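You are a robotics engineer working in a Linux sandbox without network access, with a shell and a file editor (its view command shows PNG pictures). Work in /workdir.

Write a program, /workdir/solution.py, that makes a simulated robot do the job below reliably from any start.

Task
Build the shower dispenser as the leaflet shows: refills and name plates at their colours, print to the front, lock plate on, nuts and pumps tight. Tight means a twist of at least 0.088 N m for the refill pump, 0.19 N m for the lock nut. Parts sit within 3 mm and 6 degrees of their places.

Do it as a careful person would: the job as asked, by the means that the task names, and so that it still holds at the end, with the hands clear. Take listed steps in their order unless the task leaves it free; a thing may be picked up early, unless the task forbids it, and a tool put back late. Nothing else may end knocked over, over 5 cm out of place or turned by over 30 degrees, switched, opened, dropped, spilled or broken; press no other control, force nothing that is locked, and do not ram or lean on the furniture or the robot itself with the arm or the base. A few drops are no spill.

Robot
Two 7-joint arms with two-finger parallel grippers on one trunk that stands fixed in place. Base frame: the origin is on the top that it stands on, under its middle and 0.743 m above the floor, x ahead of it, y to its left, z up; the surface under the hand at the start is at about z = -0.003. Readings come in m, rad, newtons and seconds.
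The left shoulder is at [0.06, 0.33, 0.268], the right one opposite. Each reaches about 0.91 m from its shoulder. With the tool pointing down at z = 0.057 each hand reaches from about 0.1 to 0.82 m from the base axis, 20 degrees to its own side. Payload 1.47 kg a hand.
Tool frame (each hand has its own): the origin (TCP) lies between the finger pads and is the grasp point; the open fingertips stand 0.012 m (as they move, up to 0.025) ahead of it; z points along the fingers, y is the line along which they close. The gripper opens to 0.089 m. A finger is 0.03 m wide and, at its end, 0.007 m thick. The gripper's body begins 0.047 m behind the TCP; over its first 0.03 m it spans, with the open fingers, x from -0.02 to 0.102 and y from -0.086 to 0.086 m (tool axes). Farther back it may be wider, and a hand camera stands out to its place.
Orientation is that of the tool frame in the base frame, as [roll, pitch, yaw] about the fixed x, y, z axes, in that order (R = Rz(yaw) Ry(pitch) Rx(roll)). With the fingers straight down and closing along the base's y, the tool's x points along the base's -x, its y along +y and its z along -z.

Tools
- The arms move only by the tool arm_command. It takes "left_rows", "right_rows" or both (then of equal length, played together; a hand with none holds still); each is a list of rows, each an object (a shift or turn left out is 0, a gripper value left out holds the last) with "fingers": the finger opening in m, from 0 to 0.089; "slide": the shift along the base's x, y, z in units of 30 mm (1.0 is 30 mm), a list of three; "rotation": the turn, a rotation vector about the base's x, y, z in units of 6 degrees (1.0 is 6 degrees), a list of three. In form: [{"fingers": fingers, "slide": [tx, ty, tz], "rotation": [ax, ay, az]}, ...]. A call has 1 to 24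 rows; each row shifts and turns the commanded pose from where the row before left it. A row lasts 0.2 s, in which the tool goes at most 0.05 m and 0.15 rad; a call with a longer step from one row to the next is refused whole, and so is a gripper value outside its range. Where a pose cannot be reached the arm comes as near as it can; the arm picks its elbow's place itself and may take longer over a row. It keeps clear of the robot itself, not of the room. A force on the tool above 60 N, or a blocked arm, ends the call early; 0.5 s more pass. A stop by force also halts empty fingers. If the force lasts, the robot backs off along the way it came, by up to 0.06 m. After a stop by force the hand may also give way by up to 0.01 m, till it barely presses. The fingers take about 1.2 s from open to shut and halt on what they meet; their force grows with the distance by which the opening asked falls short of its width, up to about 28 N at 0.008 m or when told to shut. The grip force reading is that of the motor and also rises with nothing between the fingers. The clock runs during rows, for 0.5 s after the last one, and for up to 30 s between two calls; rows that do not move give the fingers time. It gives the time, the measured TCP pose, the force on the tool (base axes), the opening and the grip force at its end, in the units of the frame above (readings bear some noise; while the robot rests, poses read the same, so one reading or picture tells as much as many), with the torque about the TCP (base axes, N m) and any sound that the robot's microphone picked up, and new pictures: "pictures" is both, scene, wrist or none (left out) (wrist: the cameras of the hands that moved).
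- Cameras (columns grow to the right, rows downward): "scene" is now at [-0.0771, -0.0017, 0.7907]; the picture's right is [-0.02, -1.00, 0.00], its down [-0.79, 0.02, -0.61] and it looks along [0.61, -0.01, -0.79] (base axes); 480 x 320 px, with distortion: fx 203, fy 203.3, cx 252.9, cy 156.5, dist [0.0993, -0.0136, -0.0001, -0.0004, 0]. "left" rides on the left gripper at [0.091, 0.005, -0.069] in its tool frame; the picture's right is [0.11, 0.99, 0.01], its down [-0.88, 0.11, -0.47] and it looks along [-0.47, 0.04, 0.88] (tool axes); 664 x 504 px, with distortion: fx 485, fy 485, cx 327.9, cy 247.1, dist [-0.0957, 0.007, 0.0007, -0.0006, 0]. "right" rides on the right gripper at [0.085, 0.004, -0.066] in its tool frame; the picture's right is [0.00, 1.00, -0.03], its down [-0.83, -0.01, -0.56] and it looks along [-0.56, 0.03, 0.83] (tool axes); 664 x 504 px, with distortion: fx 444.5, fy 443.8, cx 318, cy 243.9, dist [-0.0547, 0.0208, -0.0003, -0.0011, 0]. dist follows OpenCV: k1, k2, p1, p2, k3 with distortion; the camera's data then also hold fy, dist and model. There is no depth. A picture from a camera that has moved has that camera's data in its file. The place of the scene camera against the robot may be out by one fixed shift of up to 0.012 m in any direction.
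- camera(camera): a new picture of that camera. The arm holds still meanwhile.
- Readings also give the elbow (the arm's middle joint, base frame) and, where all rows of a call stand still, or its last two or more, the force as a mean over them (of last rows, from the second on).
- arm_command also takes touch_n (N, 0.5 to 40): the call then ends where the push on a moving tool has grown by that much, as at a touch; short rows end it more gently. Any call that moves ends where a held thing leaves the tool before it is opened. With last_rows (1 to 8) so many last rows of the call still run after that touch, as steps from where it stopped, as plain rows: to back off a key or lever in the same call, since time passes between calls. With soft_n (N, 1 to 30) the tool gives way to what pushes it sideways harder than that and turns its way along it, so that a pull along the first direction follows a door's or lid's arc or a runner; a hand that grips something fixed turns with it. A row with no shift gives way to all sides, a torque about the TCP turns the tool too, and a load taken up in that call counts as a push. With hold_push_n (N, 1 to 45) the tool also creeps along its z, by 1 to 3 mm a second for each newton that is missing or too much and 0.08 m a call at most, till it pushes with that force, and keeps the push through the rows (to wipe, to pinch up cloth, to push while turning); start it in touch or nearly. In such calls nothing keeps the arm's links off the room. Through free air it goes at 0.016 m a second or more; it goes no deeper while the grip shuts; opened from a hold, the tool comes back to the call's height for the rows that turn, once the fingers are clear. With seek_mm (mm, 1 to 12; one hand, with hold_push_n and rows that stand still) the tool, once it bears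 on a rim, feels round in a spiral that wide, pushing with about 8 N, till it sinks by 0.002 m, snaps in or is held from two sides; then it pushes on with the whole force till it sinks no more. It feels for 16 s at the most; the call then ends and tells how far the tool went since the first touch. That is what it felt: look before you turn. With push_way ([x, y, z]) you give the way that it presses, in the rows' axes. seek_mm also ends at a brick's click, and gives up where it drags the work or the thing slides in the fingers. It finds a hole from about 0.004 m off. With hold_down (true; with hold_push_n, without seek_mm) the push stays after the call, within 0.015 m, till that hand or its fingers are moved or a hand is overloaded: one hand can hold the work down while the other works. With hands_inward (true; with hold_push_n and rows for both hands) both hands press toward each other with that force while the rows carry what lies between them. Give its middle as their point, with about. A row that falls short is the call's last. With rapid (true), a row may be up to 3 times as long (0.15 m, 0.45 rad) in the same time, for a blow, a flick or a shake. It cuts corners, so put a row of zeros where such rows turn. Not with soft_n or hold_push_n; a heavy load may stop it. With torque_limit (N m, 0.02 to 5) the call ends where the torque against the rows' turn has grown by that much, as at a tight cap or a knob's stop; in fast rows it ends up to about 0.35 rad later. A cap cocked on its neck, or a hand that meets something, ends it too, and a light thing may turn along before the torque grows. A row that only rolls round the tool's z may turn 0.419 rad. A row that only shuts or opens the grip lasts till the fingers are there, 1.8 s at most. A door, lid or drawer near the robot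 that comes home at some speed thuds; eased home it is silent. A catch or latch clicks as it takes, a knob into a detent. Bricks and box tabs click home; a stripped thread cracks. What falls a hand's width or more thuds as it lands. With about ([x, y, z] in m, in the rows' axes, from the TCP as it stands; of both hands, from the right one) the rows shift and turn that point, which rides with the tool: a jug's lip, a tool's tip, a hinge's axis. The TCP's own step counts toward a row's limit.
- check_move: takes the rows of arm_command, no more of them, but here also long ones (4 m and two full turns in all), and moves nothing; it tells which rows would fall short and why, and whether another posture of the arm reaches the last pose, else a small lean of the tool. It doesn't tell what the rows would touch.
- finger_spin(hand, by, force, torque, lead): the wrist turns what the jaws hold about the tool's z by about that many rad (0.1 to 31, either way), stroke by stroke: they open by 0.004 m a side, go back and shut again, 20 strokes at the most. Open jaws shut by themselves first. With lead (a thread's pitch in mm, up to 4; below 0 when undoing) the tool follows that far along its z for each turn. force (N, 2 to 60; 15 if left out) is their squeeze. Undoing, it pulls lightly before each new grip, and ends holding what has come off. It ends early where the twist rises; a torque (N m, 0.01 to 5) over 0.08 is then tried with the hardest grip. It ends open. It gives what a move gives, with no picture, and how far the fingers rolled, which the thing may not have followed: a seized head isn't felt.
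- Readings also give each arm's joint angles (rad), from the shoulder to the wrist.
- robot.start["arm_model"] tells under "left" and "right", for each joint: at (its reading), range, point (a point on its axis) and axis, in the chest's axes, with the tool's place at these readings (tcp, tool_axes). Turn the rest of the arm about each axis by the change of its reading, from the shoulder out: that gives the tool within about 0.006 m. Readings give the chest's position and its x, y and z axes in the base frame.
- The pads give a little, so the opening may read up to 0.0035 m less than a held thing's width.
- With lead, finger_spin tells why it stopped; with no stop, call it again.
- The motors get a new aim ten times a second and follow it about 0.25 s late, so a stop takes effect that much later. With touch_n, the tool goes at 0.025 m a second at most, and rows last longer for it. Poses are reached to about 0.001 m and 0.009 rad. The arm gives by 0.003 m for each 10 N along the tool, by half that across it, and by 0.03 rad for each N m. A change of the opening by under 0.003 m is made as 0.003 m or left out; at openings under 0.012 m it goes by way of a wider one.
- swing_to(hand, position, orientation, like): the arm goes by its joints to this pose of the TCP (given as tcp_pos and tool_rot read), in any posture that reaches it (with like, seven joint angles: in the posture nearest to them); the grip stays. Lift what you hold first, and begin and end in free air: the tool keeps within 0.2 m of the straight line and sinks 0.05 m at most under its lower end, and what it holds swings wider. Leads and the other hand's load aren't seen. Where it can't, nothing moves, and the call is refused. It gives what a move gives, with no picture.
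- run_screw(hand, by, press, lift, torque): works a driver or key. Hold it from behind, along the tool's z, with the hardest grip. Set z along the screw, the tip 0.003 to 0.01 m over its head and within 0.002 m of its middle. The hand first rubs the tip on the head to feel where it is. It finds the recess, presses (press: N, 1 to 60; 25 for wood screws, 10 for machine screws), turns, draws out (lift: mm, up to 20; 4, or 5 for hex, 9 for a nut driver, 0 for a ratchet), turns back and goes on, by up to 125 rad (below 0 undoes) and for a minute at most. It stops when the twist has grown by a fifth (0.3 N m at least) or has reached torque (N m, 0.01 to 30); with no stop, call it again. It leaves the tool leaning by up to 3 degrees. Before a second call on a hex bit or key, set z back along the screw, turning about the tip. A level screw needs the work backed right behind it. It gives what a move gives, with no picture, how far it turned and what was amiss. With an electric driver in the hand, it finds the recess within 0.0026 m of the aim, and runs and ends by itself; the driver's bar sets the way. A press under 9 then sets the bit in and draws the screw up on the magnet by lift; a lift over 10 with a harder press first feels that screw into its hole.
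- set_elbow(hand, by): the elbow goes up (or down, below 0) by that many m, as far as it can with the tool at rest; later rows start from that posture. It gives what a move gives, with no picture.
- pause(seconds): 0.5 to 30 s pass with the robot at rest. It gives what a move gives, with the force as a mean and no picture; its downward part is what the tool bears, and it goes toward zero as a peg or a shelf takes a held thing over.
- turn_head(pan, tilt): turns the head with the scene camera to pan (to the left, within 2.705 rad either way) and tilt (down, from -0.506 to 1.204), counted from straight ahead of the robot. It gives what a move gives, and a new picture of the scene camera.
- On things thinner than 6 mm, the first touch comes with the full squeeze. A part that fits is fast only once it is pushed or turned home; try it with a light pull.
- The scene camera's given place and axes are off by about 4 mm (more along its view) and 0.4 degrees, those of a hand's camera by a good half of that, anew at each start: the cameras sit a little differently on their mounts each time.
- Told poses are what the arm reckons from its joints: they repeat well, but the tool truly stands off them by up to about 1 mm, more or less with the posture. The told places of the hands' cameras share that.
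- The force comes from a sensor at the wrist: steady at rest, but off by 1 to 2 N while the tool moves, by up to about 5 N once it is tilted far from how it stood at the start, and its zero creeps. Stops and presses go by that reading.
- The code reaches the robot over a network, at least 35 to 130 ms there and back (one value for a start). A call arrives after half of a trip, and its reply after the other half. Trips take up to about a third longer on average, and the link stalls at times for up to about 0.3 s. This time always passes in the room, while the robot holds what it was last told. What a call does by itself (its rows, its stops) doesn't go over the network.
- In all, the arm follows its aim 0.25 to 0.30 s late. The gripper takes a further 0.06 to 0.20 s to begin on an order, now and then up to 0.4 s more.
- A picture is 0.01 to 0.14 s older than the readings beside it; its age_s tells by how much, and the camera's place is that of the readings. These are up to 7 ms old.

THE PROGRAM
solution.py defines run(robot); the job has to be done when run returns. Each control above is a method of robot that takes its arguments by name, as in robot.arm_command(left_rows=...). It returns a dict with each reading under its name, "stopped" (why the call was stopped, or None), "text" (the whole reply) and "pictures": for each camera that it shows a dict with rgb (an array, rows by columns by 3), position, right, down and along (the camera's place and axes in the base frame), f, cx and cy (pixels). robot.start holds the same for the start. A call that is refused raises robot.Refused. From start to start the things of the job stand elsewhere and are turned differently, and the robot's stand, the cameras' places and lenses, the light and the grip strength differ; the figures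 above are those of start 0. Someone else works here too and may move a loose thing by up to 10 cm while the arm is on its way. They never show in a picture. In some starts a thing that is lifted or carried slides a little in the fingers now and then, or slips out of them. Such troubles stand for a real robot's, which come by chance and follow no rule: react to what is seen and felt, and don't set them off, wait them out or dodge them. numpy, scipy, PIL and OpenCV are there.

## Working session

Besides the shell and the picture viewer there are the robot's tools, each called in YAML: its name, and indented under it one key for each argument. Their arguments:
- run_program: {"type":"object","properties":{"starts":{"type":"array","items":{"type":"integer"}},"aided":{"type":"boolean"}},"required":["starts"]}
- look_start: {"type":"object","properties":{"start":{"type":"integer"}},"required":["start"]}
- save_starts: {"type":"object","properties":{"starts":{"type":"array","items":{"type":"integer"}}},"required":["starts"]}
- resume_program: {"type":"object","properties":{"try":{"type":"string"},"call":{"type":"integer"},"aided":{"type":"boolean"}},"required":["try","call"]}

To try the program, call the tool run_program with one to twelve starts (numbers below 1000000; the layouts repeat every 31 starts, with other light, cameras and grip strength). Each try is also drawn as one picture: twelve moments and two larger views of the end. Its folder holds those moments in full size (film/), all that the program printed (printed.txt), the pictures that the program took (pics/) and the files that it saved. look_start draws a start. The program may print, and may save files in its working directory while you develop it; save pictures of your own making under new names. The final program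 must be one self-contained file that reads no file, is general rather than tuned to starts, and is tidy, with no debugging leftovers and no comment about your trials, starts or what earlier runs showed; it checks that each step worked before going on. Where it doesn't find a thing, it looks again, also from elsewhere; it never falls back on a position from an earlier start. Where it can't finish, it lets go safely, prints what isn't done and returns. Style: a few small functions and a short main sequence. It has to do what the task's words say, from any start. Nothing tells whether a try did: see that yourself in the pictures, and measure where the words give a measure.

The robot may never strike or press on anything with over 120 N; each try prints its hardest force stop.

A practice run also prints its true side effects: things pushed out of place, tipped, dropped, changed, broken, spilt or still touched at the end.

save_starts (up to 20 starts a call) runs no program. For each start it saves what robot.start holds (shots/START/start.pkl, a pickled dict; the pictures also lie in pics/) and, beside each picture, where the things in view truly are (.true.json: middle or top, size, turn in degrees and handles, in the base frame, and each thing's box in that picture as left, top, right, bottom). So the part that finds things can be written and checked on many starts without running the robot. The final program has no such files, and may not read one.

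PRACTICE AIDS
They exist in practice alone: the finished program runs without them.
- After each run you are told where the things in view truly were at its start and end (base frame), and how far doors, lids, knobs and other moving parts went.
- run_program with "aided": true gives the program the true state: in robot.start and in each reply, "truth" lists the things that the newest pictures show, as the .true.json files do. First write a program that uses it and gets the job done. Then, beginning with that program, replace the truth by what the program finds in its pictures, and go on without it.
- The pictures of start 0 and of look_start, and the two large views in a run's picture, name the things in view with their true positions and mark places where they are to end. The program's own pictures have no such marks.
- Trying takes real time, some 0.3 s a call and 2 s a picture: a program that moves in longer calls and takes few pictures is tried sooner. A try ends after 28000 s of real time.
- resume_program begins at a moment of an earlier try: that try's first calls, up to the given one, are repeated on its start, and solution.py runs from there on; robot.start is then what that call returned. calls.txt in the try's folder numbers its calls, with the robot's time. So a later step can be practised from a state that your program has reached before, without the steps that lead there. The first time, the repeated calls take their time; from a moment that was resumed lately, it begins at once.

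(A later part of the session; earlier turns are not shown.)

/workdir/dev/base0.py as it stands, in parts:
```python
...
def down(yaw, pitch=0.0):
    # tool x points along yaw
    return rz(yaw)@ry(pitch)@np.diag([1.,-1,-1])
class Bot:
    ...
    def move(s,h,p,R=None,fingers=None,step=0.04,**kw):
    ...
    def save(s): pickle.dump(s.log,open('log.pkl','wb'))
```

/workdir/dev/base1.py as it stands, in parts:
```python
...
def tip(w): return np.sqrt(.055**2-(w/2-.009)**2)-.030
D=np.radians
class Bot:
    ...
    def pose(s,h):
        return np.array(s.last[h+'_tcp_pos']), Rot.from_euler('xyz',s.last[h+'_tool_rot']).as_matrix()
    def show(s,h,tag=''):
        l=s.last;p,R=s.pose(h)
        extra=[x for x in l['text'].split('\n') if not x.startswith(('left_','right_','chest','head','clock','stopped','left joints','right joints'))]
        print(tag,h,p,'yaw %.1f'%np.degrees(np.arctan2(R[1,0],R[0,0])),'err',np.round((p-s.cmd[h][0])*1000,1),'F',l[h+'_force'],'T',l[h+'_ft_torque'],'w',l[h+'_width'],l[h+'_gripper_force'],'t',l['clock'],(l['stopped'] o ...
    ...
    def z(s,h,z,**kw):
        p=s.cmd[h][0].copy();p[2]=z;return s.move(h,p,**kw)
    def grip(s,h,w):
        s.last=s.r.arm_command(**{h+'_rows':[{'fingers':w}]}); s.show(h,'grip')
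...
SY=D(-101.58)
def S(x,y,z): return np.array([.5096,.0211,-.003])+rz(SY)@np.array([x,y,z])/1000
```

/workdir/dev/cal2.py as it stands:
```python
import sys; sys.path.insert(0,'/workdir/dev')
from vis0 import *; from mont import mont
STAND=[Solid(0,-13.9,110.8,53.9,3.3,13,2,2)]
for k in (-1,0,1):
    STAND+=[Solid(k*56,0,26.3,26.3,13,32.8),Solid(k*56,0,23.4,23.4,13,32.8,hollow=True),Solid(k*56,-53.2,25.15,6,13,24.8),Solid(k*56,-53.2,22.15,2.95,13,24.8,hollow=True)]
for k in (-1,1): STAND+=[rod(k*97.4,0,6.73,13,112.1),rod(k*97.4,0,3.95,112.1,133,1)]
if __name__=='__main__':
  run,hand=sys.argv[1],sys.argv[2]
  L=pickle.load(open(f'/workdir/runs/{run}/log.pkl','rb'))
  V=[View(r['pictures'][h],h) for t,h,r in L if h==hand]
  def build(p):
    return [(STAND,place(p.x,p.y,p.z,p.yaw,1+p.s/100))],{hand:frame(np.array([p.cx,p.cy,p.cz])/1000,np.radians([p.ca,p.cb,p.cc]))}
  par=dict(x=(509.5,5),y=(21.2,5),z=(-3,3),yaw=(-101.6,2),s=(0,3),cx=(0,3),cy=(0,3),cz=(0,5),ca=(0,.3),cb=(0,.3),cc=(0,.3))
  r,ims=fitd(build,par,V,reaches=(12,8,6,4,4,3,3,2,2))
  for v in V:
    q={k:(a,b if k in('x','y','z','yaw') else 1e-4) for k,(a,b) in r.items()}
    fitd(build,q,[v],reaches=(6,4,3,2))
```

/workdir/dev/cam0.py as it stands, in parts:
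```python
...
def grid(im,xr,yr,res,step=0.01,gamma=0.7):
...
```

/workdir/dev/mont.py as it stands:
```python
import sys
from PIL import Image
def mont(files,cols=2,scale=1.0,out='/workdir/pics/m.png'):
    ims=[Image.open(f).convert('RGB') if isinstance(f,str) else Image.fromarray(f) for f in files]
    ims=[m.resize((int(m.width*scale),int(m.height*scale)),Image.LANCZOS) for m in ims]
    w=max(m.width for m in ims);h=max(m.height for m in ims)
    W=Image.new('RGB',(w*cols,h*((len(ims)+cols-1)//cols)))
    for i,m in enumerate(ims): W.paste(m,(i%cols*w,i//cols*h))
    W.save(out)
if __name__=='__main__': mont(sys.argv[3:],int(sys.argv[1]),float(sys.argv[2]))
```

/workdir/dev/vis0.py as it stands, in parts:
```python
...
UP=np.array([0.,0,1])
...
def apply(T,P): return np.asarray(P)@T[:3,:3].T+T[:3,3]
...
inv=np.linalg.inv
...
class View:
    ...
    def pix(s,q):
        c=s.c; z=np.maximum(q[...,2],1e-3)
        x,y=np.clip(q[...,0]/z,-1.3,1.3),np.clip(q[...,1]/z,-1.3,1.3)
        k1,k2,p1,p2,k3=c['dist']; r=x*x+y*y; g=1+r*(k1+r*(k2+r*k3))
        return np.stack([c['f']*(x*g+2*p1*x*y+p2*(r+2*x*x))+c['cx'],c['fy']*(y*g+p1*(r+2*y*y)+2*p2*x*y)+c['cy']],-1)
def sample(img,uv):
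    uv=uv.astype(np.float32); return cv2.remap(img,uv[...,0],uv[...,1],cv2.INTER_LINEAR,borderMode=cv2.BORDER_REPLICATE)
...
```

```bash
cd /workdir; d=$(ls -d runs/* | tail -1); echo $d; grep -E "^(insert|seek|grip|  )" $d/printed.txt | cut -c1-330 | head -12; tail -12 $d/calls.txt|paste -s; cd $d/pics;  python3 /workdir/dev/mont.py 3 0.7 $(ls *_left.png | tail -9 | sed -n '1p;2p;3p;4p;5p;9p')
```

```text
runs/010_start0
grip left [0.5321 0.3315 0.0311] yaw -12.7 err [-0.5  0.9  1.1] F [-0.4, 0.0, 0.0] T [0.0, -0.06, 0.01] w 0.0393 27.0 t 132.0  []
    {'name': 'lock plate', 'centre': [0.533, 0.331, 0.185], 'size': [0.22, 0.039, 0.005], 'yaw': -13.0, 'tilt': 0, 'foot_top_z': [0.183, 0.188]}
insert left [0.5092 0.0221 0.1326] yaw -101.6 err [-0.4  1.   9.6] F [-0.3, 0.2, 0.7] T [0.01, 0.01, 0.03] w 0.0393 27.4 t 140.8 stopped in row 10 (left hand): the force on the tool changed by as much as was asked; the commanded  []
seek left [0.5091 0.0221 0.1326] yaw -101.5 err [-0.1  0.   0. ] F [-2.5, 0.5, 5.7] T [0.04, 0.13, 0.71] w 0.0393 27.4 t 158.1  ['the left tool went since the first touch: [-0.0002, 0.0001, 0.0]']
grip left [0.509  0.0223 0.1326] yaw -101.5 err [-0.1  0.2  0. ] F [0.2, 0.0, -0.1] T [0.0, 0.03, 0.0] w 0.0595 0.1 t 159.8  []
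    {'name': 'lock plate', 'centre': [0.509, 0.021, 0.111], 'size': [0.22, 0.039, 0.005], 'yaw': -101.0, 'tilt': 0, 'foot_top_z': [0.109, 0.114]}
grip left [0.5573 0.2662 0.0597] yaw -21.0 err [0.2 0.2 0. ] F [-0.3, -0.1, -0.1] T [0.0, -0.03, 0.01] w 0.0 22.1 t 167.3  ['stops so far: 1, the hardest at 67 N']
    {'name': 'lock nut', 'centre': [0.553, 0.264, 0.008], 'size': [0.027, 0.027, 0.015], 'yaw': 67.0, 'tilt': 0, 'foot_top_z': [0.001, 0.015]}
    {'name': 'lock nut', 'centre': [0.49, 0.285, 0.008], 'size': [0.027, 0.027, 0.015], 'yaw': 121.0, 'tilt': 0, 'foot_top_z': [0.001, 0.015]}
insert left [0.5294 0.1161 0.1543] yaw 0.2 err [ 0.2 -0.4 10.3] F [-0.2, 0.1, 0.6] T [-0.02, 0.03, 0.01] w 0.0 23.0 t 173.3 stopped in row 6 (left hand): the force on the tool changed by as much as was asked; the commanded p ['stops so far: 1, the hardest at 67 N']
    {'name': 'lock nut', 'centre': [0.553, 0.264, 0.008], 'size': [0.027, 0.027, 0.015], 'yaw': 67.0, 'tilt': 0, 'foot_top_z': [0.001, 0.015]}
    {'name': 'lock nut', 'centre': [0.49, 0.285, 0.008], 'size': [0.027, 0.027, 0.015], 'yaw': 121.0, 'tilt': 0, 'foot_top_z': [0.001, 0.015]}
100 168.9 s camera	101 170.4 s arm_command	102 171.3 s arm_command	103 171.5 s camera	104 173.3 s arm_command	105 173.4 s camera	106 175.6 s finger_spin	107 175.7 s camera	108 177.9 s finger_spin	109 178.0 s camera	110 180.2 s finger_spin	111 180.3 s camera
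```

View /workdir/pics/m.png

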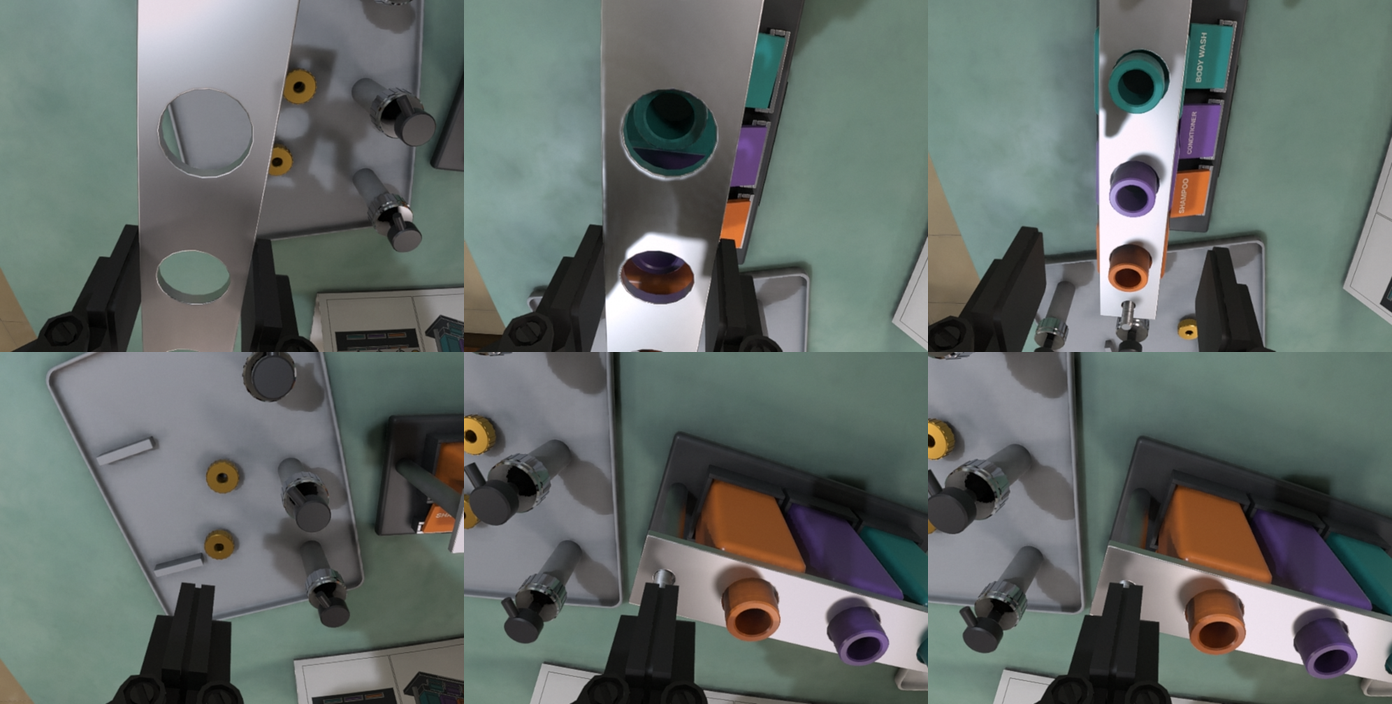

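```bash
cd /workdir; cat dev/base0.py > solution.py; cat >> solution.py <<'E'
def run(robot):
    b=Bot(robot)
    def pic(h):
        b.last=robot.pause(seconds=0.5); b.pic(h,b.last)
    b.move('left',[0.47,0.2,0.25],fingers=0.04)
    b.move('right',[0.45,-0.2,0.3],down(np.radians(90)))
    b.move('right',[0.47,-0.25,0.25],down(np.radians(0)))
    b.move('right',[0.47,-0.15,0.3],down(np.radians(-90)))
    b.move('right',[0.47,-0.05,0.36],down(np.radians(-90),np.radians(55)))
    pic('right')
    b.move('left',[0.47,0.2,0.25],down(np.radians(-90)))
    pic('right')
    b.move('left',[0.47,0.25,0.25],down(np.radians(0)))
    b.move('right',[0.47,-0.2,0.25],down(np.radians(-90)),fingers=0.026)
    b.move('left',[0.47,0.15,0.3],down(np.radians(90)))
    b.move('left',[0.47,0.03,0.36],down(np.radians(90),np.radians(60)),fingers=0.089)
    pic('left')
    b.move('right',[0.45,-0.2,0.25],down(np.radians(0)))
    pic('left')
    b.save()
E
```

```text
(no output)
```

run_program:
  starts: [0]
  aided: true

```text
start 0: the program ran to its end; ended at 35 s after 19 calls; force stops 0; side effects: none; picture: runs/011_start0/film.png
truly, at the start (base frame, m): dispenser stand middle [0.497, 0.024, 0.064], turned -102.0 degrees; shampoo refill middle [0.453, -0.269, 0.06], turned 56.0 degrees; shampoo plate middle [0.529, -0.191, 0.016], turned -89.0 degrees; conditioner refill middle [0.539, -0.302, 0.06], turned -58.0 degrees; conditioner plate middle [0.475, -0.184, 0.016], turned 89.0 degrees; body wash refill middle [0.375, -0.295, 0.06], turned 3.0 degrees; body wash plate middle [0.368, -0.192, 0.016], turned -91.0 degrees; lock plate middle [0.533, 0.33, 0.015], turned -13.0 degrees; lock nut middle [0.553, 0.265, 0.008], turned 67.0 degrees;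 lock nut middle [0.49, 0.285, 0.008], turned 121.0 degrees; refill pump middle [0.629, 0.214, 0.049], turned 78.0 degrees; refill pump middle [0.545, 0.209, 0.049], turned 118.0 degrees; refill pump middle [0.462, 0.204, 0.049], turned 112.0 degrees; shower dispenser leaflet middle [0.198, 0.042, 0.129], turned 85.0 degrees; bottle tray middle [0.467, -0.236, 0.004], turned 92.0 degrees; pump tray middle [0.538, 0.267, 0.031], turned 93.0 degrees
truly, at the end (base frame, m): dispenser stand middle [0.497, 0.024, 0.064], turned -102.0 degrees; shampoo refill middle [0.453, -0.269, 0.06], turned 56.0 degrees; shampoo plate middle [0.529, -0.191, 0.016], turned -89.0 degrees; conditioner refill middle [0.539, -0.302, 0.06], turned -58.0 degrees; conditioner plate middle [0.475, -0.184, 0.016], turned 89.0 degrees; body wash refill middle [0.375, -0.295, 0.06], turned 3.0 degrees; body wash plate middle [0.368, -0.192, 0.016], turned -91.0 degrees; lock plate middle [0.533, 0.33, 0.015], turned -13.0 degrees; lock nut middle [0.553, 0.265, 0.008], turned 67.0 degrees; lock nut middle [0.49, 0.285, 0.008], turned 121.0 degrees; refill pump middle [0.629, 0.214, 0.049], turned 78.0 degrees; refill pump middle [0.545, 0.209, 0.049], turned 118.0 degrees; refill pump middle [0.462, 0.204, 0.049], turned 112.0 degrees; bottle tray middle [0.467, -0.236, 0.004], turned 92.0 degrees; yellow t-shirt middle [0.311, -0.46, 0.029], its own corners (two of the hem, then the upper outer ends) [[0.311, -0.381, -0.002], [0.315, -0.453, -0.002], [0.21, -0.503, -0.002], [0.391, -0.41, -0.002]], the middle of its top edge [0.284, -0.542, 0.002], 20% lying open; shower dispenser leaflet middle [0.198, 0.042, 0.129], turned 85.0 degrees
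left at [0.4699 0.2005 0.2497] err [-0.1  0.5 -0.3] [-0.    0.11 -0.11] [0.686, -0.155, -0.358, 2.135, -0.059, 1.154, -2.784] 1.6
right at [ 0.45   -0.2003  0.3001] err [ 0.  -0.3  0.1] [ 0.11 -0.32  0.1 ] [1.288, -0.356, -0.831, 2.061, -0.267, 1.34, -1.014] 4.7
right at [ 0.4699 -0.2503  0.2494] err [-0.1 -0.3 -0.6] [ 0.09 -0.23  0.23] [0.962, -0.248, -0.709, 2.171, -0.175, 1.168, 0.342] 7.8
right at [ 0.47   -0.1509  0.3006] err [ 0.  -0.9  0.6] [ 0.17 -0.02  0.07] [0.848, -0.119, -0.41, 1.951, -0.052, 1.3, 2.026] 10.8
right at [ 0.4704 -0.0508  0.3613] err [ 0.4 -0.8  1.3] [-0.    0.12 -0.05] [1.011, -0.246, -0.677, 2.14, 0.901, 1.035, 1.47] 12.9
left at [0.47 0.2  0.25] err [0. 0. 0.] [ 0.   -0.21 -0.1 ] [0.553, -0.147, -0.234, 2.131, -0.035, 1.155, -1.232] 17.2
left at [0.4702 0.2503 0.2499] err [ 0.2  0.3 -0.1] [ 0.09 -0.11  0.11] [0.365, -0.187, -0.164, 2.175, -0.03, 1.154, 0.215] 21.5
right at [ 0.4703 -0.2005  0.2515] err [ 0.3 -0.5  1.5] [-0.06  0.21  0.01] [0.785, -0.166, -0.45, 2.135, -0.079, 1.154, 1.943] 23.6
left at [0.4696 0.1502 0.3003] err [-0.4  0.2  0.3] [0.23 0.03 0.1 ] [0.33, -0.11, 0.077, 1.955, 0.012, 1.295, 1.974] 26.9
left at [0.4701 0.0304 0.3604] err [0.1 0.4 0.4] [-0.07 -0.16  0.04] [0.38, -0.161, -0.096, 2.143, 1.143, 1.131, 1.333] 29.1
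right at [ 0.4493 -0.2004  0.2507] err [-0.7 -0.4  0.7] [-0.21  0.11 -0.  ] [1.009, -0.269, -0.63, 2.199, -0.168, 1.164, 0.461] 33.5
```

```bash
cd /workdir; cat > /tmp/a.py <<'E'
import sys,glob; sys.path.insert(0,'/workdir/dev')
from cal2 import *
from cam0 import grid
FIX=pickle.load(open('/workdir/dev/fix0.pkl','rb'))
L=pickle.load(open(sorted(glob.glob('/workdir/runs/*'))[-1]+'/log.pkl','rb'))
def tool(t,h):
    T=np.eye(4);T[:3,3]=t[h+'_tcp_pos'];T[:3,:3]=Rot.from_euler('xyz',t[h+'_tool_rot']).as_matrix();return T
ims=[]
for (t,h,r),ax in zip(L,(0,1,1,0)):
    v=View(r['pictures'][h],h);T=tool(t,'left' if h=='right' else 'right')
    xr=(-0.07,0.13) if ax==0 else (-.1,.1);yr=(-0.035,0.165);res=0.0003
    xs=np.arange(xr[0],xr[1],res);ys=np.arange(yr[1],yr[0],-res)
    P=xs[None,:,None]*np.eye(3)[ax]-ys[:,None,None]*UP
    ims.append(grid(sample(v.rgb,v.pix(apply(inv(v.told@FIX[h])@T,P))),xr,yr,res,gamma=0.6))
mont(ims,2)
E
python3 /tmp/a.py
python3 - <<'E'
import pickle,numpy as np
from scipy.spatial.transform import Rotation as Rot
A=[]
for s in range(31):
    d=pickle.load(open(f'/workdir/shots/{s}/start.pkl','rb'))
    for h in ('left','right'):
        R=Rot.from_euler('xyz',d[h+'_tool_rot']).as_matrix();c=d['pictures'][h]
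        A.append(np.r_[R.T@(c['position']-d[h+'_tcp_pos']),R.T@c['along'],R.T@c['right'],c['f'],c['dist'][0],c['rgb'].shape[:2]])
np.set_printoptions(precision=3,suppress=True,linewidth=200)
print(np.min(A,0));print(np.max(A,0))
E
```

```text
[  0.082  -0.005  -0.069  -0.589  -0.069   0.807  -0.085   0.993  -0.091 367.2    -0.103 504.    664.   ]
[  0.095   0.008  -0.063  -0.444   0.067   0.895   0.112   1.      0.106 489.1    -0.026 504.    664.   ]
```

View /workdir/pics/m.png

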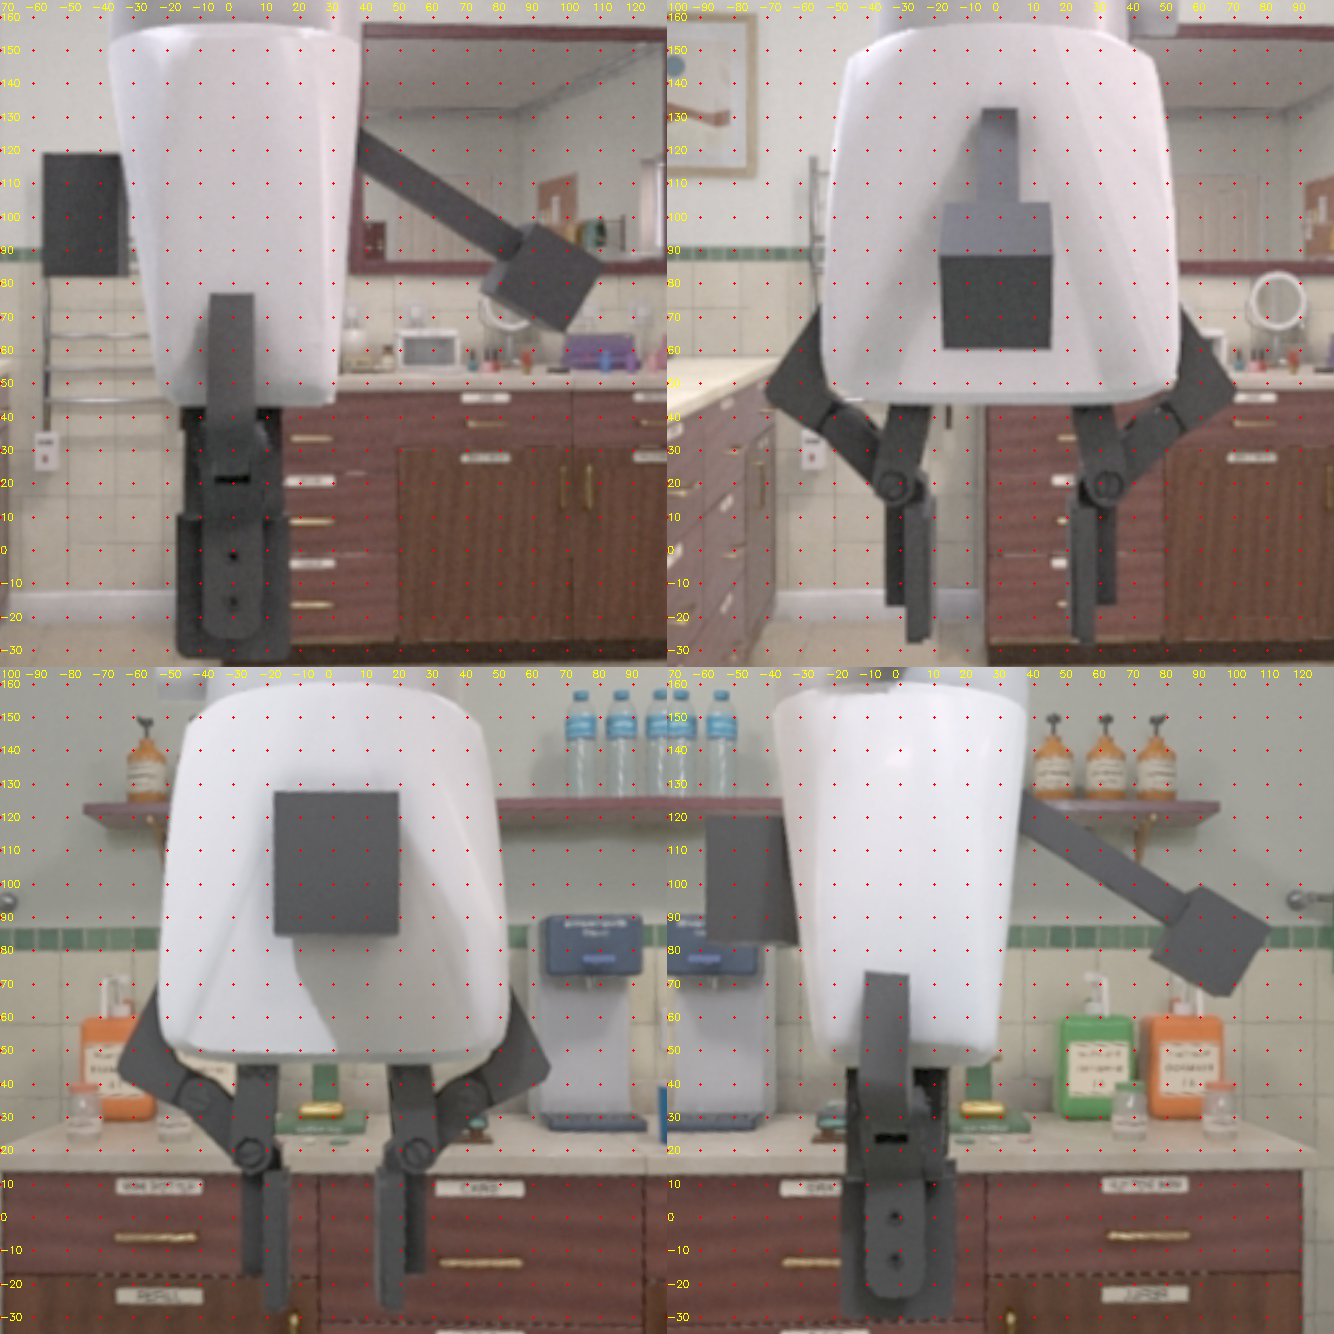

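```bash
cd /workdir; sed -n '90,97p' runs/010_start0/calls.txt | paste -s; cat dev/base1.py > solution.py; cat >> solution.py <<'E'
def run(robot):
    b=Bot(robot);h='left'
    b.move('right',[0.42,-0.35,0.3],D(120))
    b.move(h,[.5326,.3306,.15],D(-12.6),fingers=0.06)
    b.z(h,0.010+tip(.039))
    b.grip(h,0)
    b.z(h,0.2)
    b.move(h,S(0,0,200),SY)
    b.move(h,S(0,0,140+22))
    b.move(h,S(0,0,108+22),touch_n=3,step=0.003,tag='insert')
    if b.pose(h)[0][2]>0.138:
        b.last=robot.arm_command(left_rows=[{}]*2,hold_push_n=5,seek_mm=3);b.show(h,'seek');b.cmd[h]=b.pose(h)
    b.grip(h,0.06)
    b.z(h,0.2)
    b.pic(h,'lock plate')
    b.move(h,[.5532,.2647,.2],D(90),fingers=0.04)
    b.z(h,0.001+0.002+tip(.026))
    b.grip(h,0)
    b.z(h,0.2)
    b.pic(h,'nut')
    b.move(h,S(-97.4,0,200),D(0))
    b.move(h,S(-97.4,0,137+27))
    b.pic(h)
    b.move(h,S(-97.4,0,120+27),touch_n=3,step=0.002,tag='insert')
    b.pic(h,'nut')
    for i in range(3):
        b.last=robot.finger_spin(hand=h,by=6.28,lead=1.25,torque=0.25);b.show(h,'spin')
        b.pic(h,'nut')
E
```

```text
90 138.2 s camera	91 140.8 s arm_command	92 158.1 s arm_command	93 159.8 s arm_command	94 160.9 s arm_command	95 161.0 s camera	96 163.9 s arm_command	97 165.6 s arm_command
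```

resume_program:
  try: "runs/008_start0"
  call: 81
  aided: true

```text
start 0: the program ran to its end; ended at 237 s after 27 calls; force stops 0; side effects: the hand isn't clear of triple bottle0; picture: runs/012_start0/film.png
truly, at the start (base frame, m): dispenser stand middle [0.497, 0.024, 0.064], turned -102.0 degrees; shampoo refill middle [0.453, -0.269, 0.06], turned 56.0 degrees; shampoo plate middle [0.529, -0.191, 0.016], turned -89.0 degrees; conditioner refill middle [0.539, -0.302, 0.06], turned -58.0 degrees; conditioner plate middle [0.475, -0.184, 0.016], turned 89.0 degrees; body wash refill middle [0.375, -0.295, 0.06], turned 3.0 degrees; body wash plate middle [0.368, -0.192, 0.016], turned -91.0 degrees; lock plate middle [0.533, 0.33, 0.015], turned -13.0 degrees; lock nut middle [0.553, 0.265, 0.008], turned 67.0 degrees; lock nut middle [0.49, 0.285, 0.008], turned 121.0 degrees; refill pump middle [0.629, 0.214, 0.049], turned 78.0 degrees; refill pump middle [0.545, 0.209, 0.049], turned 118.0 degrees; refill pump middle [0.462, 0.204, 0.049], turned 112.0 degrees; shower dispenser leaflet middle [0.198, 0.042, 0.129], turned 85.0 degrees; bottle tray middle [0.467, -0.236, 0.004], turned 92.0 degrees; pump tray middle [0.538, 0.267, 0.031], turned 93.0 degrees
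truly, at the end (base frame, m): dispenser stand middle [0.496, 0.024, 0.064], turned -102.0 degrees; shampoo refill middle [0.522, 0.075, 0.069], turned -102.0 degrees; shampoo plate middle [0.481, 0.084, 0.028], turned -102.0 degrees; conditioner refill middle [0.511, 0.021, 0.069], turned -102.0 degrees; conditioner plate middle [0.469, 0.029, 0.028], turned -102.0 degrees; body wash refill middle [0.499, -0.035, 0.069], turned -102.0 degrees; body wash plate middle [0.459, -0.027, 0.028], turned -105.0 degrees; lock plate middle [0.51, 0.02, 0.111], turned -102.0 degrees; lock nut middle [0.529, 0.116, 0.125], turned -17.0 degrees; lock nut middle [0.49, 0.285, 0.008], turned 121.0 degrees; refill pump middle [0.629, 0.214, 0.049], turned 78.0 degrees; refill pump middle [0.545, 0.209, 0.049], turned 118.0 degrees; refill pump middle [0.462, 0.204, 0.049], turned 112.0 degrees; pump tray middle [0.538, 0.267, 0.031], turned 93.0 degrees; yellow t-shirt middle [0.311, -0.46, 0.029], its own corners (two of the hem, then the upper outer ends) [[0.311, -0.381, -0.002], [0.315, -0.453, -0.002], [0.21, -0.503, -0.002], [0.391, -0.41, -0.002]], the middle of its top edge [0.284, -0.542, 0.002], 20% lying open; bottle tray middle [0.466, -0.236, 0.004], turned 92.0 degrees
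9.9 err [-1.5 -0.3  0.5] F [0.4, -0.4, -0.6] T [0.05, 0.07, 0.0] w 0.026 27.9 t 154.1  []
    {'name': 'lock nut', 'centre': [0.552, 0.265, 0.18], 'size': [0.027, 0.027, 0.015], 'yaw': 67.0, 'tilt': 0, 'foot_top_z': [0.173, 0.187]}
    {'name': 'lock nut', 'centre': [0.49, 0.285, 0.008], 'size': [0.027, 0.027, 0.015], 'yaw': 121.0, 'tilt': 0, 'foot_top_z': [0.001, 0.015]}
 left [0.5288 0.116  0.1963] yaw -0.1 err [-0.4 -0.5 -0.7] F [0.0, -0.2, -0.3] T [0.02, 0.01, 0.0] w 0.026 28.1 t 157.2  []
 left [0.5289 0.1159 0.1608] yaw -0.0 err [-0.3 -0.6 -0.2] F [-0.1, 0.1, -0.3] T [-0.03, -0.02, 0.01] w 0.026 28.3 t 158.1  []
insert left [0.5281 0.1162 0.1486] yaw 0.1 err [-1.1 -0.3  4.6] F [0.1, 0.1, 0.2] T [-0.03, 0.05, 0.01] w 0.026 27.5 t 160.5 stopped in row 8 (left hand): the force on the tool changed by as much as was asked; the commanded p []
    {'name': 'lock nut', 'centre': [0.529, 0.116, 0.128], 'size': [0.027, 0.027, 0.015], 'yaw': -19.0, 'tilt': 0, 'foot_top_z': [0.121, 0.136]}
    {'name': 'lock nut', 'centre': [0.49, 0.285, 0.008], 'size': [0.027, 0.027, 0.015], 'yaw': 121.0, 'tilt': 0, 'foot_top_z': [0.001, 0.015]}
spin left [0.5291 0.1161 0.1473] yaw 179.9 err [ 1.  -0.1 -1.3] F [0.2, -0.3, 0.1] T [0.03, 0.05, 0.01] w 0.0387 0.0 t 180.0  ['fingers rolled: 6.283', 'strokes: 3']
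    {'name': 'lock nut', 'centre': [0.529, 0.116, 0.127], 'size': [0.027, 0.027, 0.015], 'yaw': -19.0, 'tilt': 0, 'foot_top_z': [0.12, 0.134]}
    {'name': 'lock nut', 'centre': [0.49, 0.285, 0.008], 'size': [0.027, 0.027, 0.015], 'yaw': 121.0, 'tilt': 0, 'foot_top_z': [0.001, 0.015]}
spin left [0.5291 0.1159 0.1468] yaw -179.9 err [ 1.  -0.3 -1.8] F [-0.1, 0.1, 0.0] T [-0.03, 0.0, 0.0] w 0.0387 0.1 t 208.3  ['fingers rolled: 6.283', 'strokes: 3']
    {'name': 'lock nut', 'centre': [0.529, 0.116, 0.126], 'size': [0.027, 0.027, 0.015], 'yaw': -18.0, 'tilt': 0, 'foot_top_z': [0.118, 0.133]}
    {'name': 'lock nut', 'centre': [0.49, 0.285, 0.008], 'size': [0.027, 0.027, 0.015], 'yaw': 121.0, 'tilt': 0, 'foot_top_z': [0.001, 0.015]}
spin left [0.5291 0.1163 0.1455] yaw -179.6 err [ 1.   0.1 -3.1] F [0.0, -0.1, 0.1] T [0.0, 0.02, 0.01] w 0.0387 0.0 t 236.6  ['fingers rolled: 6.283', 'strokes: 3']
    {'name': 'lock nut', 'centre': [0.529, 0.116, 0.125], 'size': [0.027, 0.027, 0.015], 'yaw': -17.0, 'tilt': 0, 'foot_top_z': [0.117, 0.132]}
    {'name': 'lock nut', 'centre': [0.49, 0.285, 0.008], 'size': [0.027, 0.027, 0.015], 'yaw': 121.0, 'tilt': 0, 'foot_top_z': [0.001, 0.015]}
```

```bash
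cd /workdir; d=$(ls -d runs/* | tail -1); echo $d; grep -E "^(insert|seek|grip|  )" $d/printed.txt | cut -c1-230 | head -9; tail -12 $d/calls.txt|paste -s; cd $d/pics;  python3 /workdir/dev/mont.py 3 0.7 $(ls *_left.png | tail -6 | sed -n '2p;3p;6p')
```

```text
runs/012_start0
grip left [0.5317 0.3313 0.0326] yaw -12.6 err [-0.9  0.7 -1.4] F [0.0, -0.1, 0.1] T [0.0, 0.04, 0.0] w 0.0393 27.4 t 132.5  []
insert left [0.5088 0.0216 0.1326] yaw -101.5 err [-0.8  0.5  5.6] F [-0.1, 0.2, 0.9] T [-0.02, 0.03, 0.01] w 0.0393 26.8 t 141.0 stopped in row 11 (left hand): the force on the tool changed by as much as was asked; the commanded 
grip left [0.5088 0.0216 0.1325] yaw -101.6 err [ 0.   0.  -0.1] F [0.0, -0.1, -0.3] T [0.0, 0.01, 0.01] w 0.0595 0.1 t 142.5  []
    {'name': 'lock plate', 'centre': [0.509, 0.021, 0.111], 'size': [0.22, 0.039, 0.005], 'yaw': -102.0, 'tilt': 0, 'foot_top_z': [0.109, 0.114]}
grip left [0.5523 0.2639 0.0283] yaw 89.9 err [-0.9 -0.8  0.4] F [-0.3, 0.0, 0.1] T [0.0, 0.01, 0.01] w 0.026 27.4 t 152.4  []
    {'name': 'lock nut', 'centre': [0.552, 0.265, 0.18], 'size': [0.027, 0.027, 0.015], 'yaw': 67.0, 'tilt': 0, 'foot_top_z': [0.173, 0.187]}
    {'name': 'lock nut', 'centre': [0.49, 0.285, 0.008], 'size': [0.027, 0.027, 0.015], 'yaw': 121.0, 'tilt': 0, 'foot_top_z': [0.001, 0.015]}
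insert left [0.5281 0.1162 0.1486] yaw 0.1 err [-1.1 -0.3  4.6] F [0.1, 0.1, 0.2] T [-0.03, 0.05, 0.01] w 0.026 27.5 t 160.5 stopped in row 8 (left hand): the force on the tool changed by as much as was asked; the commanded p []
    {'name': 'lock nut', 'centre': [0.529, 0.116, 0.128], 'size': [0.027, 0.027, 0.015], 'yaw': -19.0, 'tilt': 0, 'foot_top_z': [0.121, 0.136]}
97 154.2 s camera	98 157.2 s arm_command	99 158.1 s arm_command	100 158.2 s camera	101 160.5 s arm_command	102 160.6 s camera	103 180.0 s finger_spin	104 180.1 s camera	105 208.3 s finger_spin	106 208.4 s camera	107 236.6 s finger_spin	108 236.7 s camera
```

View /workdir/pics/m.png

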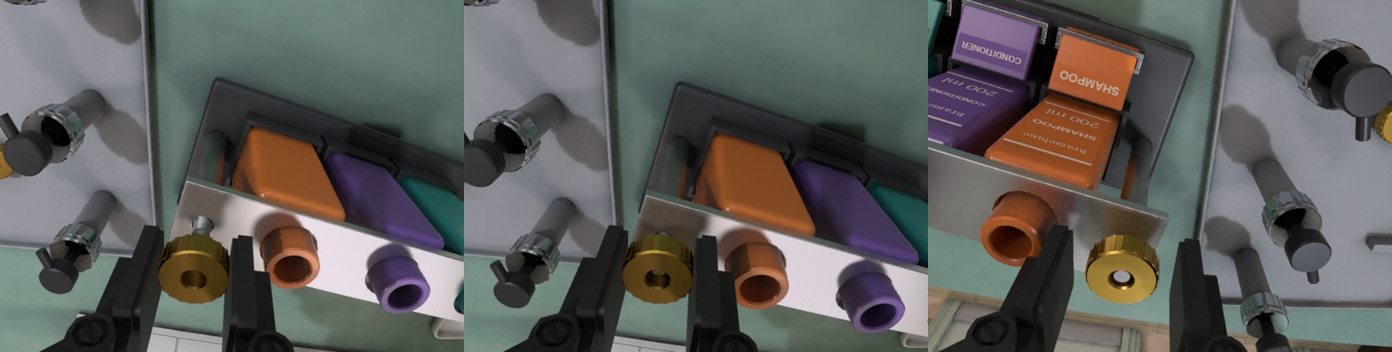

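```bash
cd /workdir; cat dev/base1.py > solution.py; cat >> solution.py <<'E'
def run(robot):
    b=Bot(robot);h='left'
    for i in range(1):
        b.last=robot.finger_spin(hand=h,by=25,lead=1.25,torque=0.25);b.show(h,'spin');print(b.last['stopped'])
        b.pic(h,'nut')
    b.cmd[h]=b.pose(h)
    b.z(h,0.22)
    b.pic(h,'stand')
    b.move(h,[.5417,.2071,.22],D(28),fingers=0.045)
    b.z(h,0.057+tip(.03))
    b.grip(h,0)
    b.z(h,0.17,step=0.01)
    b.z(h,0.24)
    b.pic(h,'refill pump')
    b.move(h,S(0,0,243),SY-np.pi/2+0.3)
    b.move(h,S(0,0,136+50+27.5))
    b.pic(h)
    b.move(h,S(0,0,115+27.5),touch_n=3,step=0.004,tag='insert')
    b.pic(h,'refill pump')
    for i in range(3):
        b.last=robot.finger_spin(hand=h,by=3.14,lead=2.5,torque=0.11);b.show(h,'spin');print(b.last['stopped'])
        b.pic(h,'refill pump')
E
```

```text
(no output)
```

resume_program:
  try: "runs/012_start0"
  call: 108
  aided: true

```text
start 0: the program ran to its end; ended at 320 s after 21 calls; force stops 1, the hardest at 60 N; side effects: triple bottle2 is still touched; picture: runs/013_start0/film.png
truly, at the start (base frame, m): dispenser stand middle [0.497, 0.024, 0.064], turned -102.0 degrees; shampoo refill middle [0.453, -0.269, 0.06], turned 56.0 degrees; shampoo plate middle [0.529, -0.191, 0.016], turned -89.0 degrees; conditioner refill middle [0.539, -0.302, 0.06], turned -58.0 degrees; conditioner plate middle [0.475, -0.184, 0.016], turned 89.0 degrees; body wash refill middle [0.375, -0.295, 0.06], turned 3.0 degrees; body wash plate middle [0.368, -0.192, 0.016], turned -91.0 degrees; lock plate middle [0.533, 0.33, 0.015], turned -13.0 degrees; lock nut middle [0.553, 0.265, 0.008], turned 67.0 degrees; lock nut middle [0.49, 0.285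, 0.008], turned 121.0 degrees; refill pump middle [0.629, 0.214, 0.049], turned 78.0 degrees; refill pump middle [0.545, 0.209, 0.049], turned 118.0 degrees; refill pump middle [0.462, 0.204, 0.049], turned 112.0 degrees; shower dispenser leaflet middle [0.198, 0.042, 0.129], turned 85.0 degrees; bottle tray middle [0.467, -0.236, 0.004], turned 92.0 degrees; pump tray middle [0.538, 0.267, 0.031], turned 93.0 degrees
truly, at the end (base frame, m): dispenser stand middle [0.508, 0.074, 0.069], turned -103.0 degrees; shampoo refill middle [0.533, 0.125, 0.079], turned -103.0 degrees; shampoo plate middle [0.493, 0.136, 0.037], turned -103.0 degrees; conditioner refill middle [0.521, 0.07, 0.075], turned -101.0 degrees; conditioner plate middle [0.481, 0.082, 0.034], turned -103.0 degrees; body wash refill middle [0.509, 0.016, 0.072], turned -102.0 degrees; body wash plate middle [0.469, 0.028, 0.031], turned -102.0 degrees; lock plate middle [0.521, 0.067, 0.117], turned -102.0 degrees; lock nut middle [0.541, 0.163, 0.133], turned 122.0 degrees; lock nut middle [0.49, 0.285, 0.008], turned 121.0 degrees; refill pump middle [0.629, 0.214, 0.049], turned 78.0 degrees; refill pump middle [0.545, 0.209, 0.049], turned 118.0 degrees; refill pump middle [0.462, 0.204, 0.049], turned 112.0 degrees; pump tray middle [0.538, 0.267, 0.031], turned 93.0 degrees; shower dispenser leaflet middle [0.21, 0.036, 0.129], turned 82.0 degrees; bottle tray middle [0.466, -0.236, 0.004], turned 92.0 degrees
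, 0.089], 'yaw': 118.0, 'tilt': 0, 'foot_top_z': [0.004, 0.094]}
    {'name': 'refill pump', 'centre': [0.462, 0.204, 0.049], 'size': [0.03, 0.037, 0.089], 'yaw': 112.0, 'tilt': 0, 'foot_top_z': [0.004, 0.094]}
spin left [0.5094 0.0211 0.156 ] yaw 118.3 err [ 0.1 -0.1  0. ] F [-0.4, -0.1, 0.4] T [0.0, -0.02, 0.01] w 0.0 21.0 t 315.1 the jaws are shut, and hold nothing ['hardest press of base, trunk or arm so far: 42 N', 'stops so far: 3, the hardest at 60 N', 'fingers rolled: 0.0', 'strokes: 0']
the jaws are shut, and hold nothing
    {'name': 'refill pump', 'centre': [0.629, 0.214, 0.049], 'size': [0.03, 0.037, 0.089], 'yaw': 78.0, 'tilt': 0, 'foot_top_z': [0.004, 0.094]}
    {'name': 'refill pump', 'centre': [0.545, 0.209, 0.049], 'size': [0.03, 0.037, 0.089], 'yaw': 118.0, 'tilt': 0, 'foot_top_z': [0.004, 0.094]}
    {'name': 'refill pump', 'centre': [0.462, 0.204, 0.049], 'size': [0.03, 0.037, 0.089], 'yaw': 112.0, 'tilt': 0, 'foot_top_z': [0.004, 0.094]}
spin left [0.5095 0.0211 0.1561] yaw 118.3 err [ 0.2 -0.1  0.1] F [0.2, -0.1, 0.6] T [0.03, 0.01, 0.01] w 0.0 21.2 t 317.4 the jaws are shut, and hold nothing ['hardest press of base, trunk or arm so far: 42 N', 'stops so far: 3, the hardest at 60 N', 'fingers rolled: 0.0', 'strokes: 0']
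the jaws are shut, and hold nothing
    {'name': 'refill pump', 'centre': [0.629, 0.214, 0.049], 'size': [0.03, 0.037, 0.089], 'yaw': 78.0, 'tilt': 0, 'foot_top_z': [0.004, 0.094]}
    {'name': 'refill pump', 'centre': [0.545, 0.209, 0.049], 'size': [0.03, 0.037, 0.089], 'yaw': 118.0, 'tilt': 0, 'foot_top_z': [0.004, 0.094]}
    {'name': 'refill pump', 'centre': [0.462, 0.204, 0.049], 'size': [0.03, 0.037, 0.089], 'yaw': 112.0, 'tilt': 0, 'foot_top_z': [0.004, 0.094]}
spin left [0.5095 0.0211 0.1561] yaw 118.3 err [ 0.2 -0.1  0.1] F [-0.1, 0.0, 0.7] T [-0.01, -0.02, 0.01] w 0.0 21.2 t 319.7 the jaws are shut, and hold nothing ['hardest press of base, trunk or arm so far: 42 N', 'stops so far: 3, the hardest at 60 N', 'fingers rolled: 0.0', 'strokes: 0']
the jaws are shut, and hold nothing
    {'name': 'refill pump', 'centre': [0.629, 0.214, 0.049], 'size': [0.03, 0.037, 0.089], 'yaw': 78.0, 'tilt': 0, 'foot_top_z': [0.004, 0.094]}
    {'name': 'refill pump', 'centre': [0.545, 0.209, 0.049], 'size': [0.03, 0.037, 0.089], 'yaw': 118.0, 'tilt': 0, 'foot_top_z': [0.004, 0.094]}
    {'name': 'refill pump', 'centre': [0.462, 0.204, 0.049], 'size': [0.03, 0.037, 0.089], 'yaw': 112.0, 'tilt': 0, 'foot_top_z': [0.004, 0.094]}
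```

```bash
cd /workdir; d=$(ls -d runs/* | tail -1); echo $d; grep -vE "0.629, 0.214|0.462, 0.204|^ left" $d/printed.txt | cut -c1-330 | head -9; tail -20 $d/calls.txt|paste -s; cd $d/pics;  python3 /workdir/dev/mont.py 3 0.7 $(ls *_left.png | tail -7 | sed -n '1p;2p;3p;4p;5p;7p')
```

```text
runs/013_start0
spin left [0.5277 0.1174 0.1437] yaw 138.8 err [-0.7  0.7 -2.2] F [0.3, 0.4, 0.4] T [-0.01, 0.04, 0.02] w 0.0387 0.1 t 298.1  ['fingers rolled: 16.406', 'strokes: 6']
None
    {'name': 'lock nut', 'centre': [0.528, 0.117, 0.121], 'size': [0.027, 0.027, 0.015], 'yaw': 123.0, 'tilt': 0, 'foot_top_z': [0.114, 0.129]}
    {'name': 'lock nut', 'centre': [0.49, 0.285, 0.008], 'size': [0.027, 0.027, 0.015], 'yaw': 121.0, 'tilt': 0, 'foot_top_z': [0.001, 0.015]}
    {'name': 'dispenser stand', 'centre': [0.496, 0.024, 0.064], 'size': [0.222, 0.108, 0.134], 'yaw': -101.0, 'tilt': 0, 'foot_top_z': [-0.003, 0.13]}
grip left [0.5242 0.1259 0.1393] yaw 119.7 err [-4.  -4.2  2.1] F [-8.9, -3.4, 6.2] T [-0.05, 0.1, -0.06] w 0.0264 28.1 t 303.8  ['the left upper arm leant on something, up to 20 N', 'hardest press of base, trunk or arm so far: 42 N', 'stops so far: 2, the hardest at 60 N']
    {'name': 'refill pump', 'centre': [0.545, 0.209, 0.049], 'size': [0.03, 0.037, 0.089], 'yaw': 118.0, 'tilt': 0, 'foot_top_z': [0.004, 0.094]}
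insert left [0.5093 0.0212 0.156 ] yaw 118.3 err [-0.3  0.1 16.5] F [-0.5, 0.3, 1.2] T [0.03, 0.0, 0.01] w 0.0 21.1 t 312.8 stopped in row 16 (left hand): the force on the tool changed by as much as was asked; the commanded  ['hardest press of base, trunk or arm so far: 42 N', 'stops so far: 3, the hardest at 60 N']
    {'name': 'refill pump', 'centre': [0.545, 0.209, 0.049], 'size': [0.03, 0.037, 0.089], 'yaw': 118.0, 'tilt': 0, 'foot_top_z': [0.004, 0.094]}
110 298.3 s camera	111 299.4 s arm_command	112 299.5 s camera	113 300.9 s arm_command	114 302.3 s arm_command	115 303.8 s arm_command	116 305.2 s arm_command	117 306.4 s arm_command	118 306.5 s camera	119 307.5 s arm_command	120 308.8 s arm_command	121 308.9 s camera	122 312.8 s arm_command	123 312.9 s camera	124 315.1 s finger_spin	125 315.2 s camera	126 317.4 s finger_spin	127 317.5 s camera	128 319.7 s finger_spin	129 319.8 s camera
```

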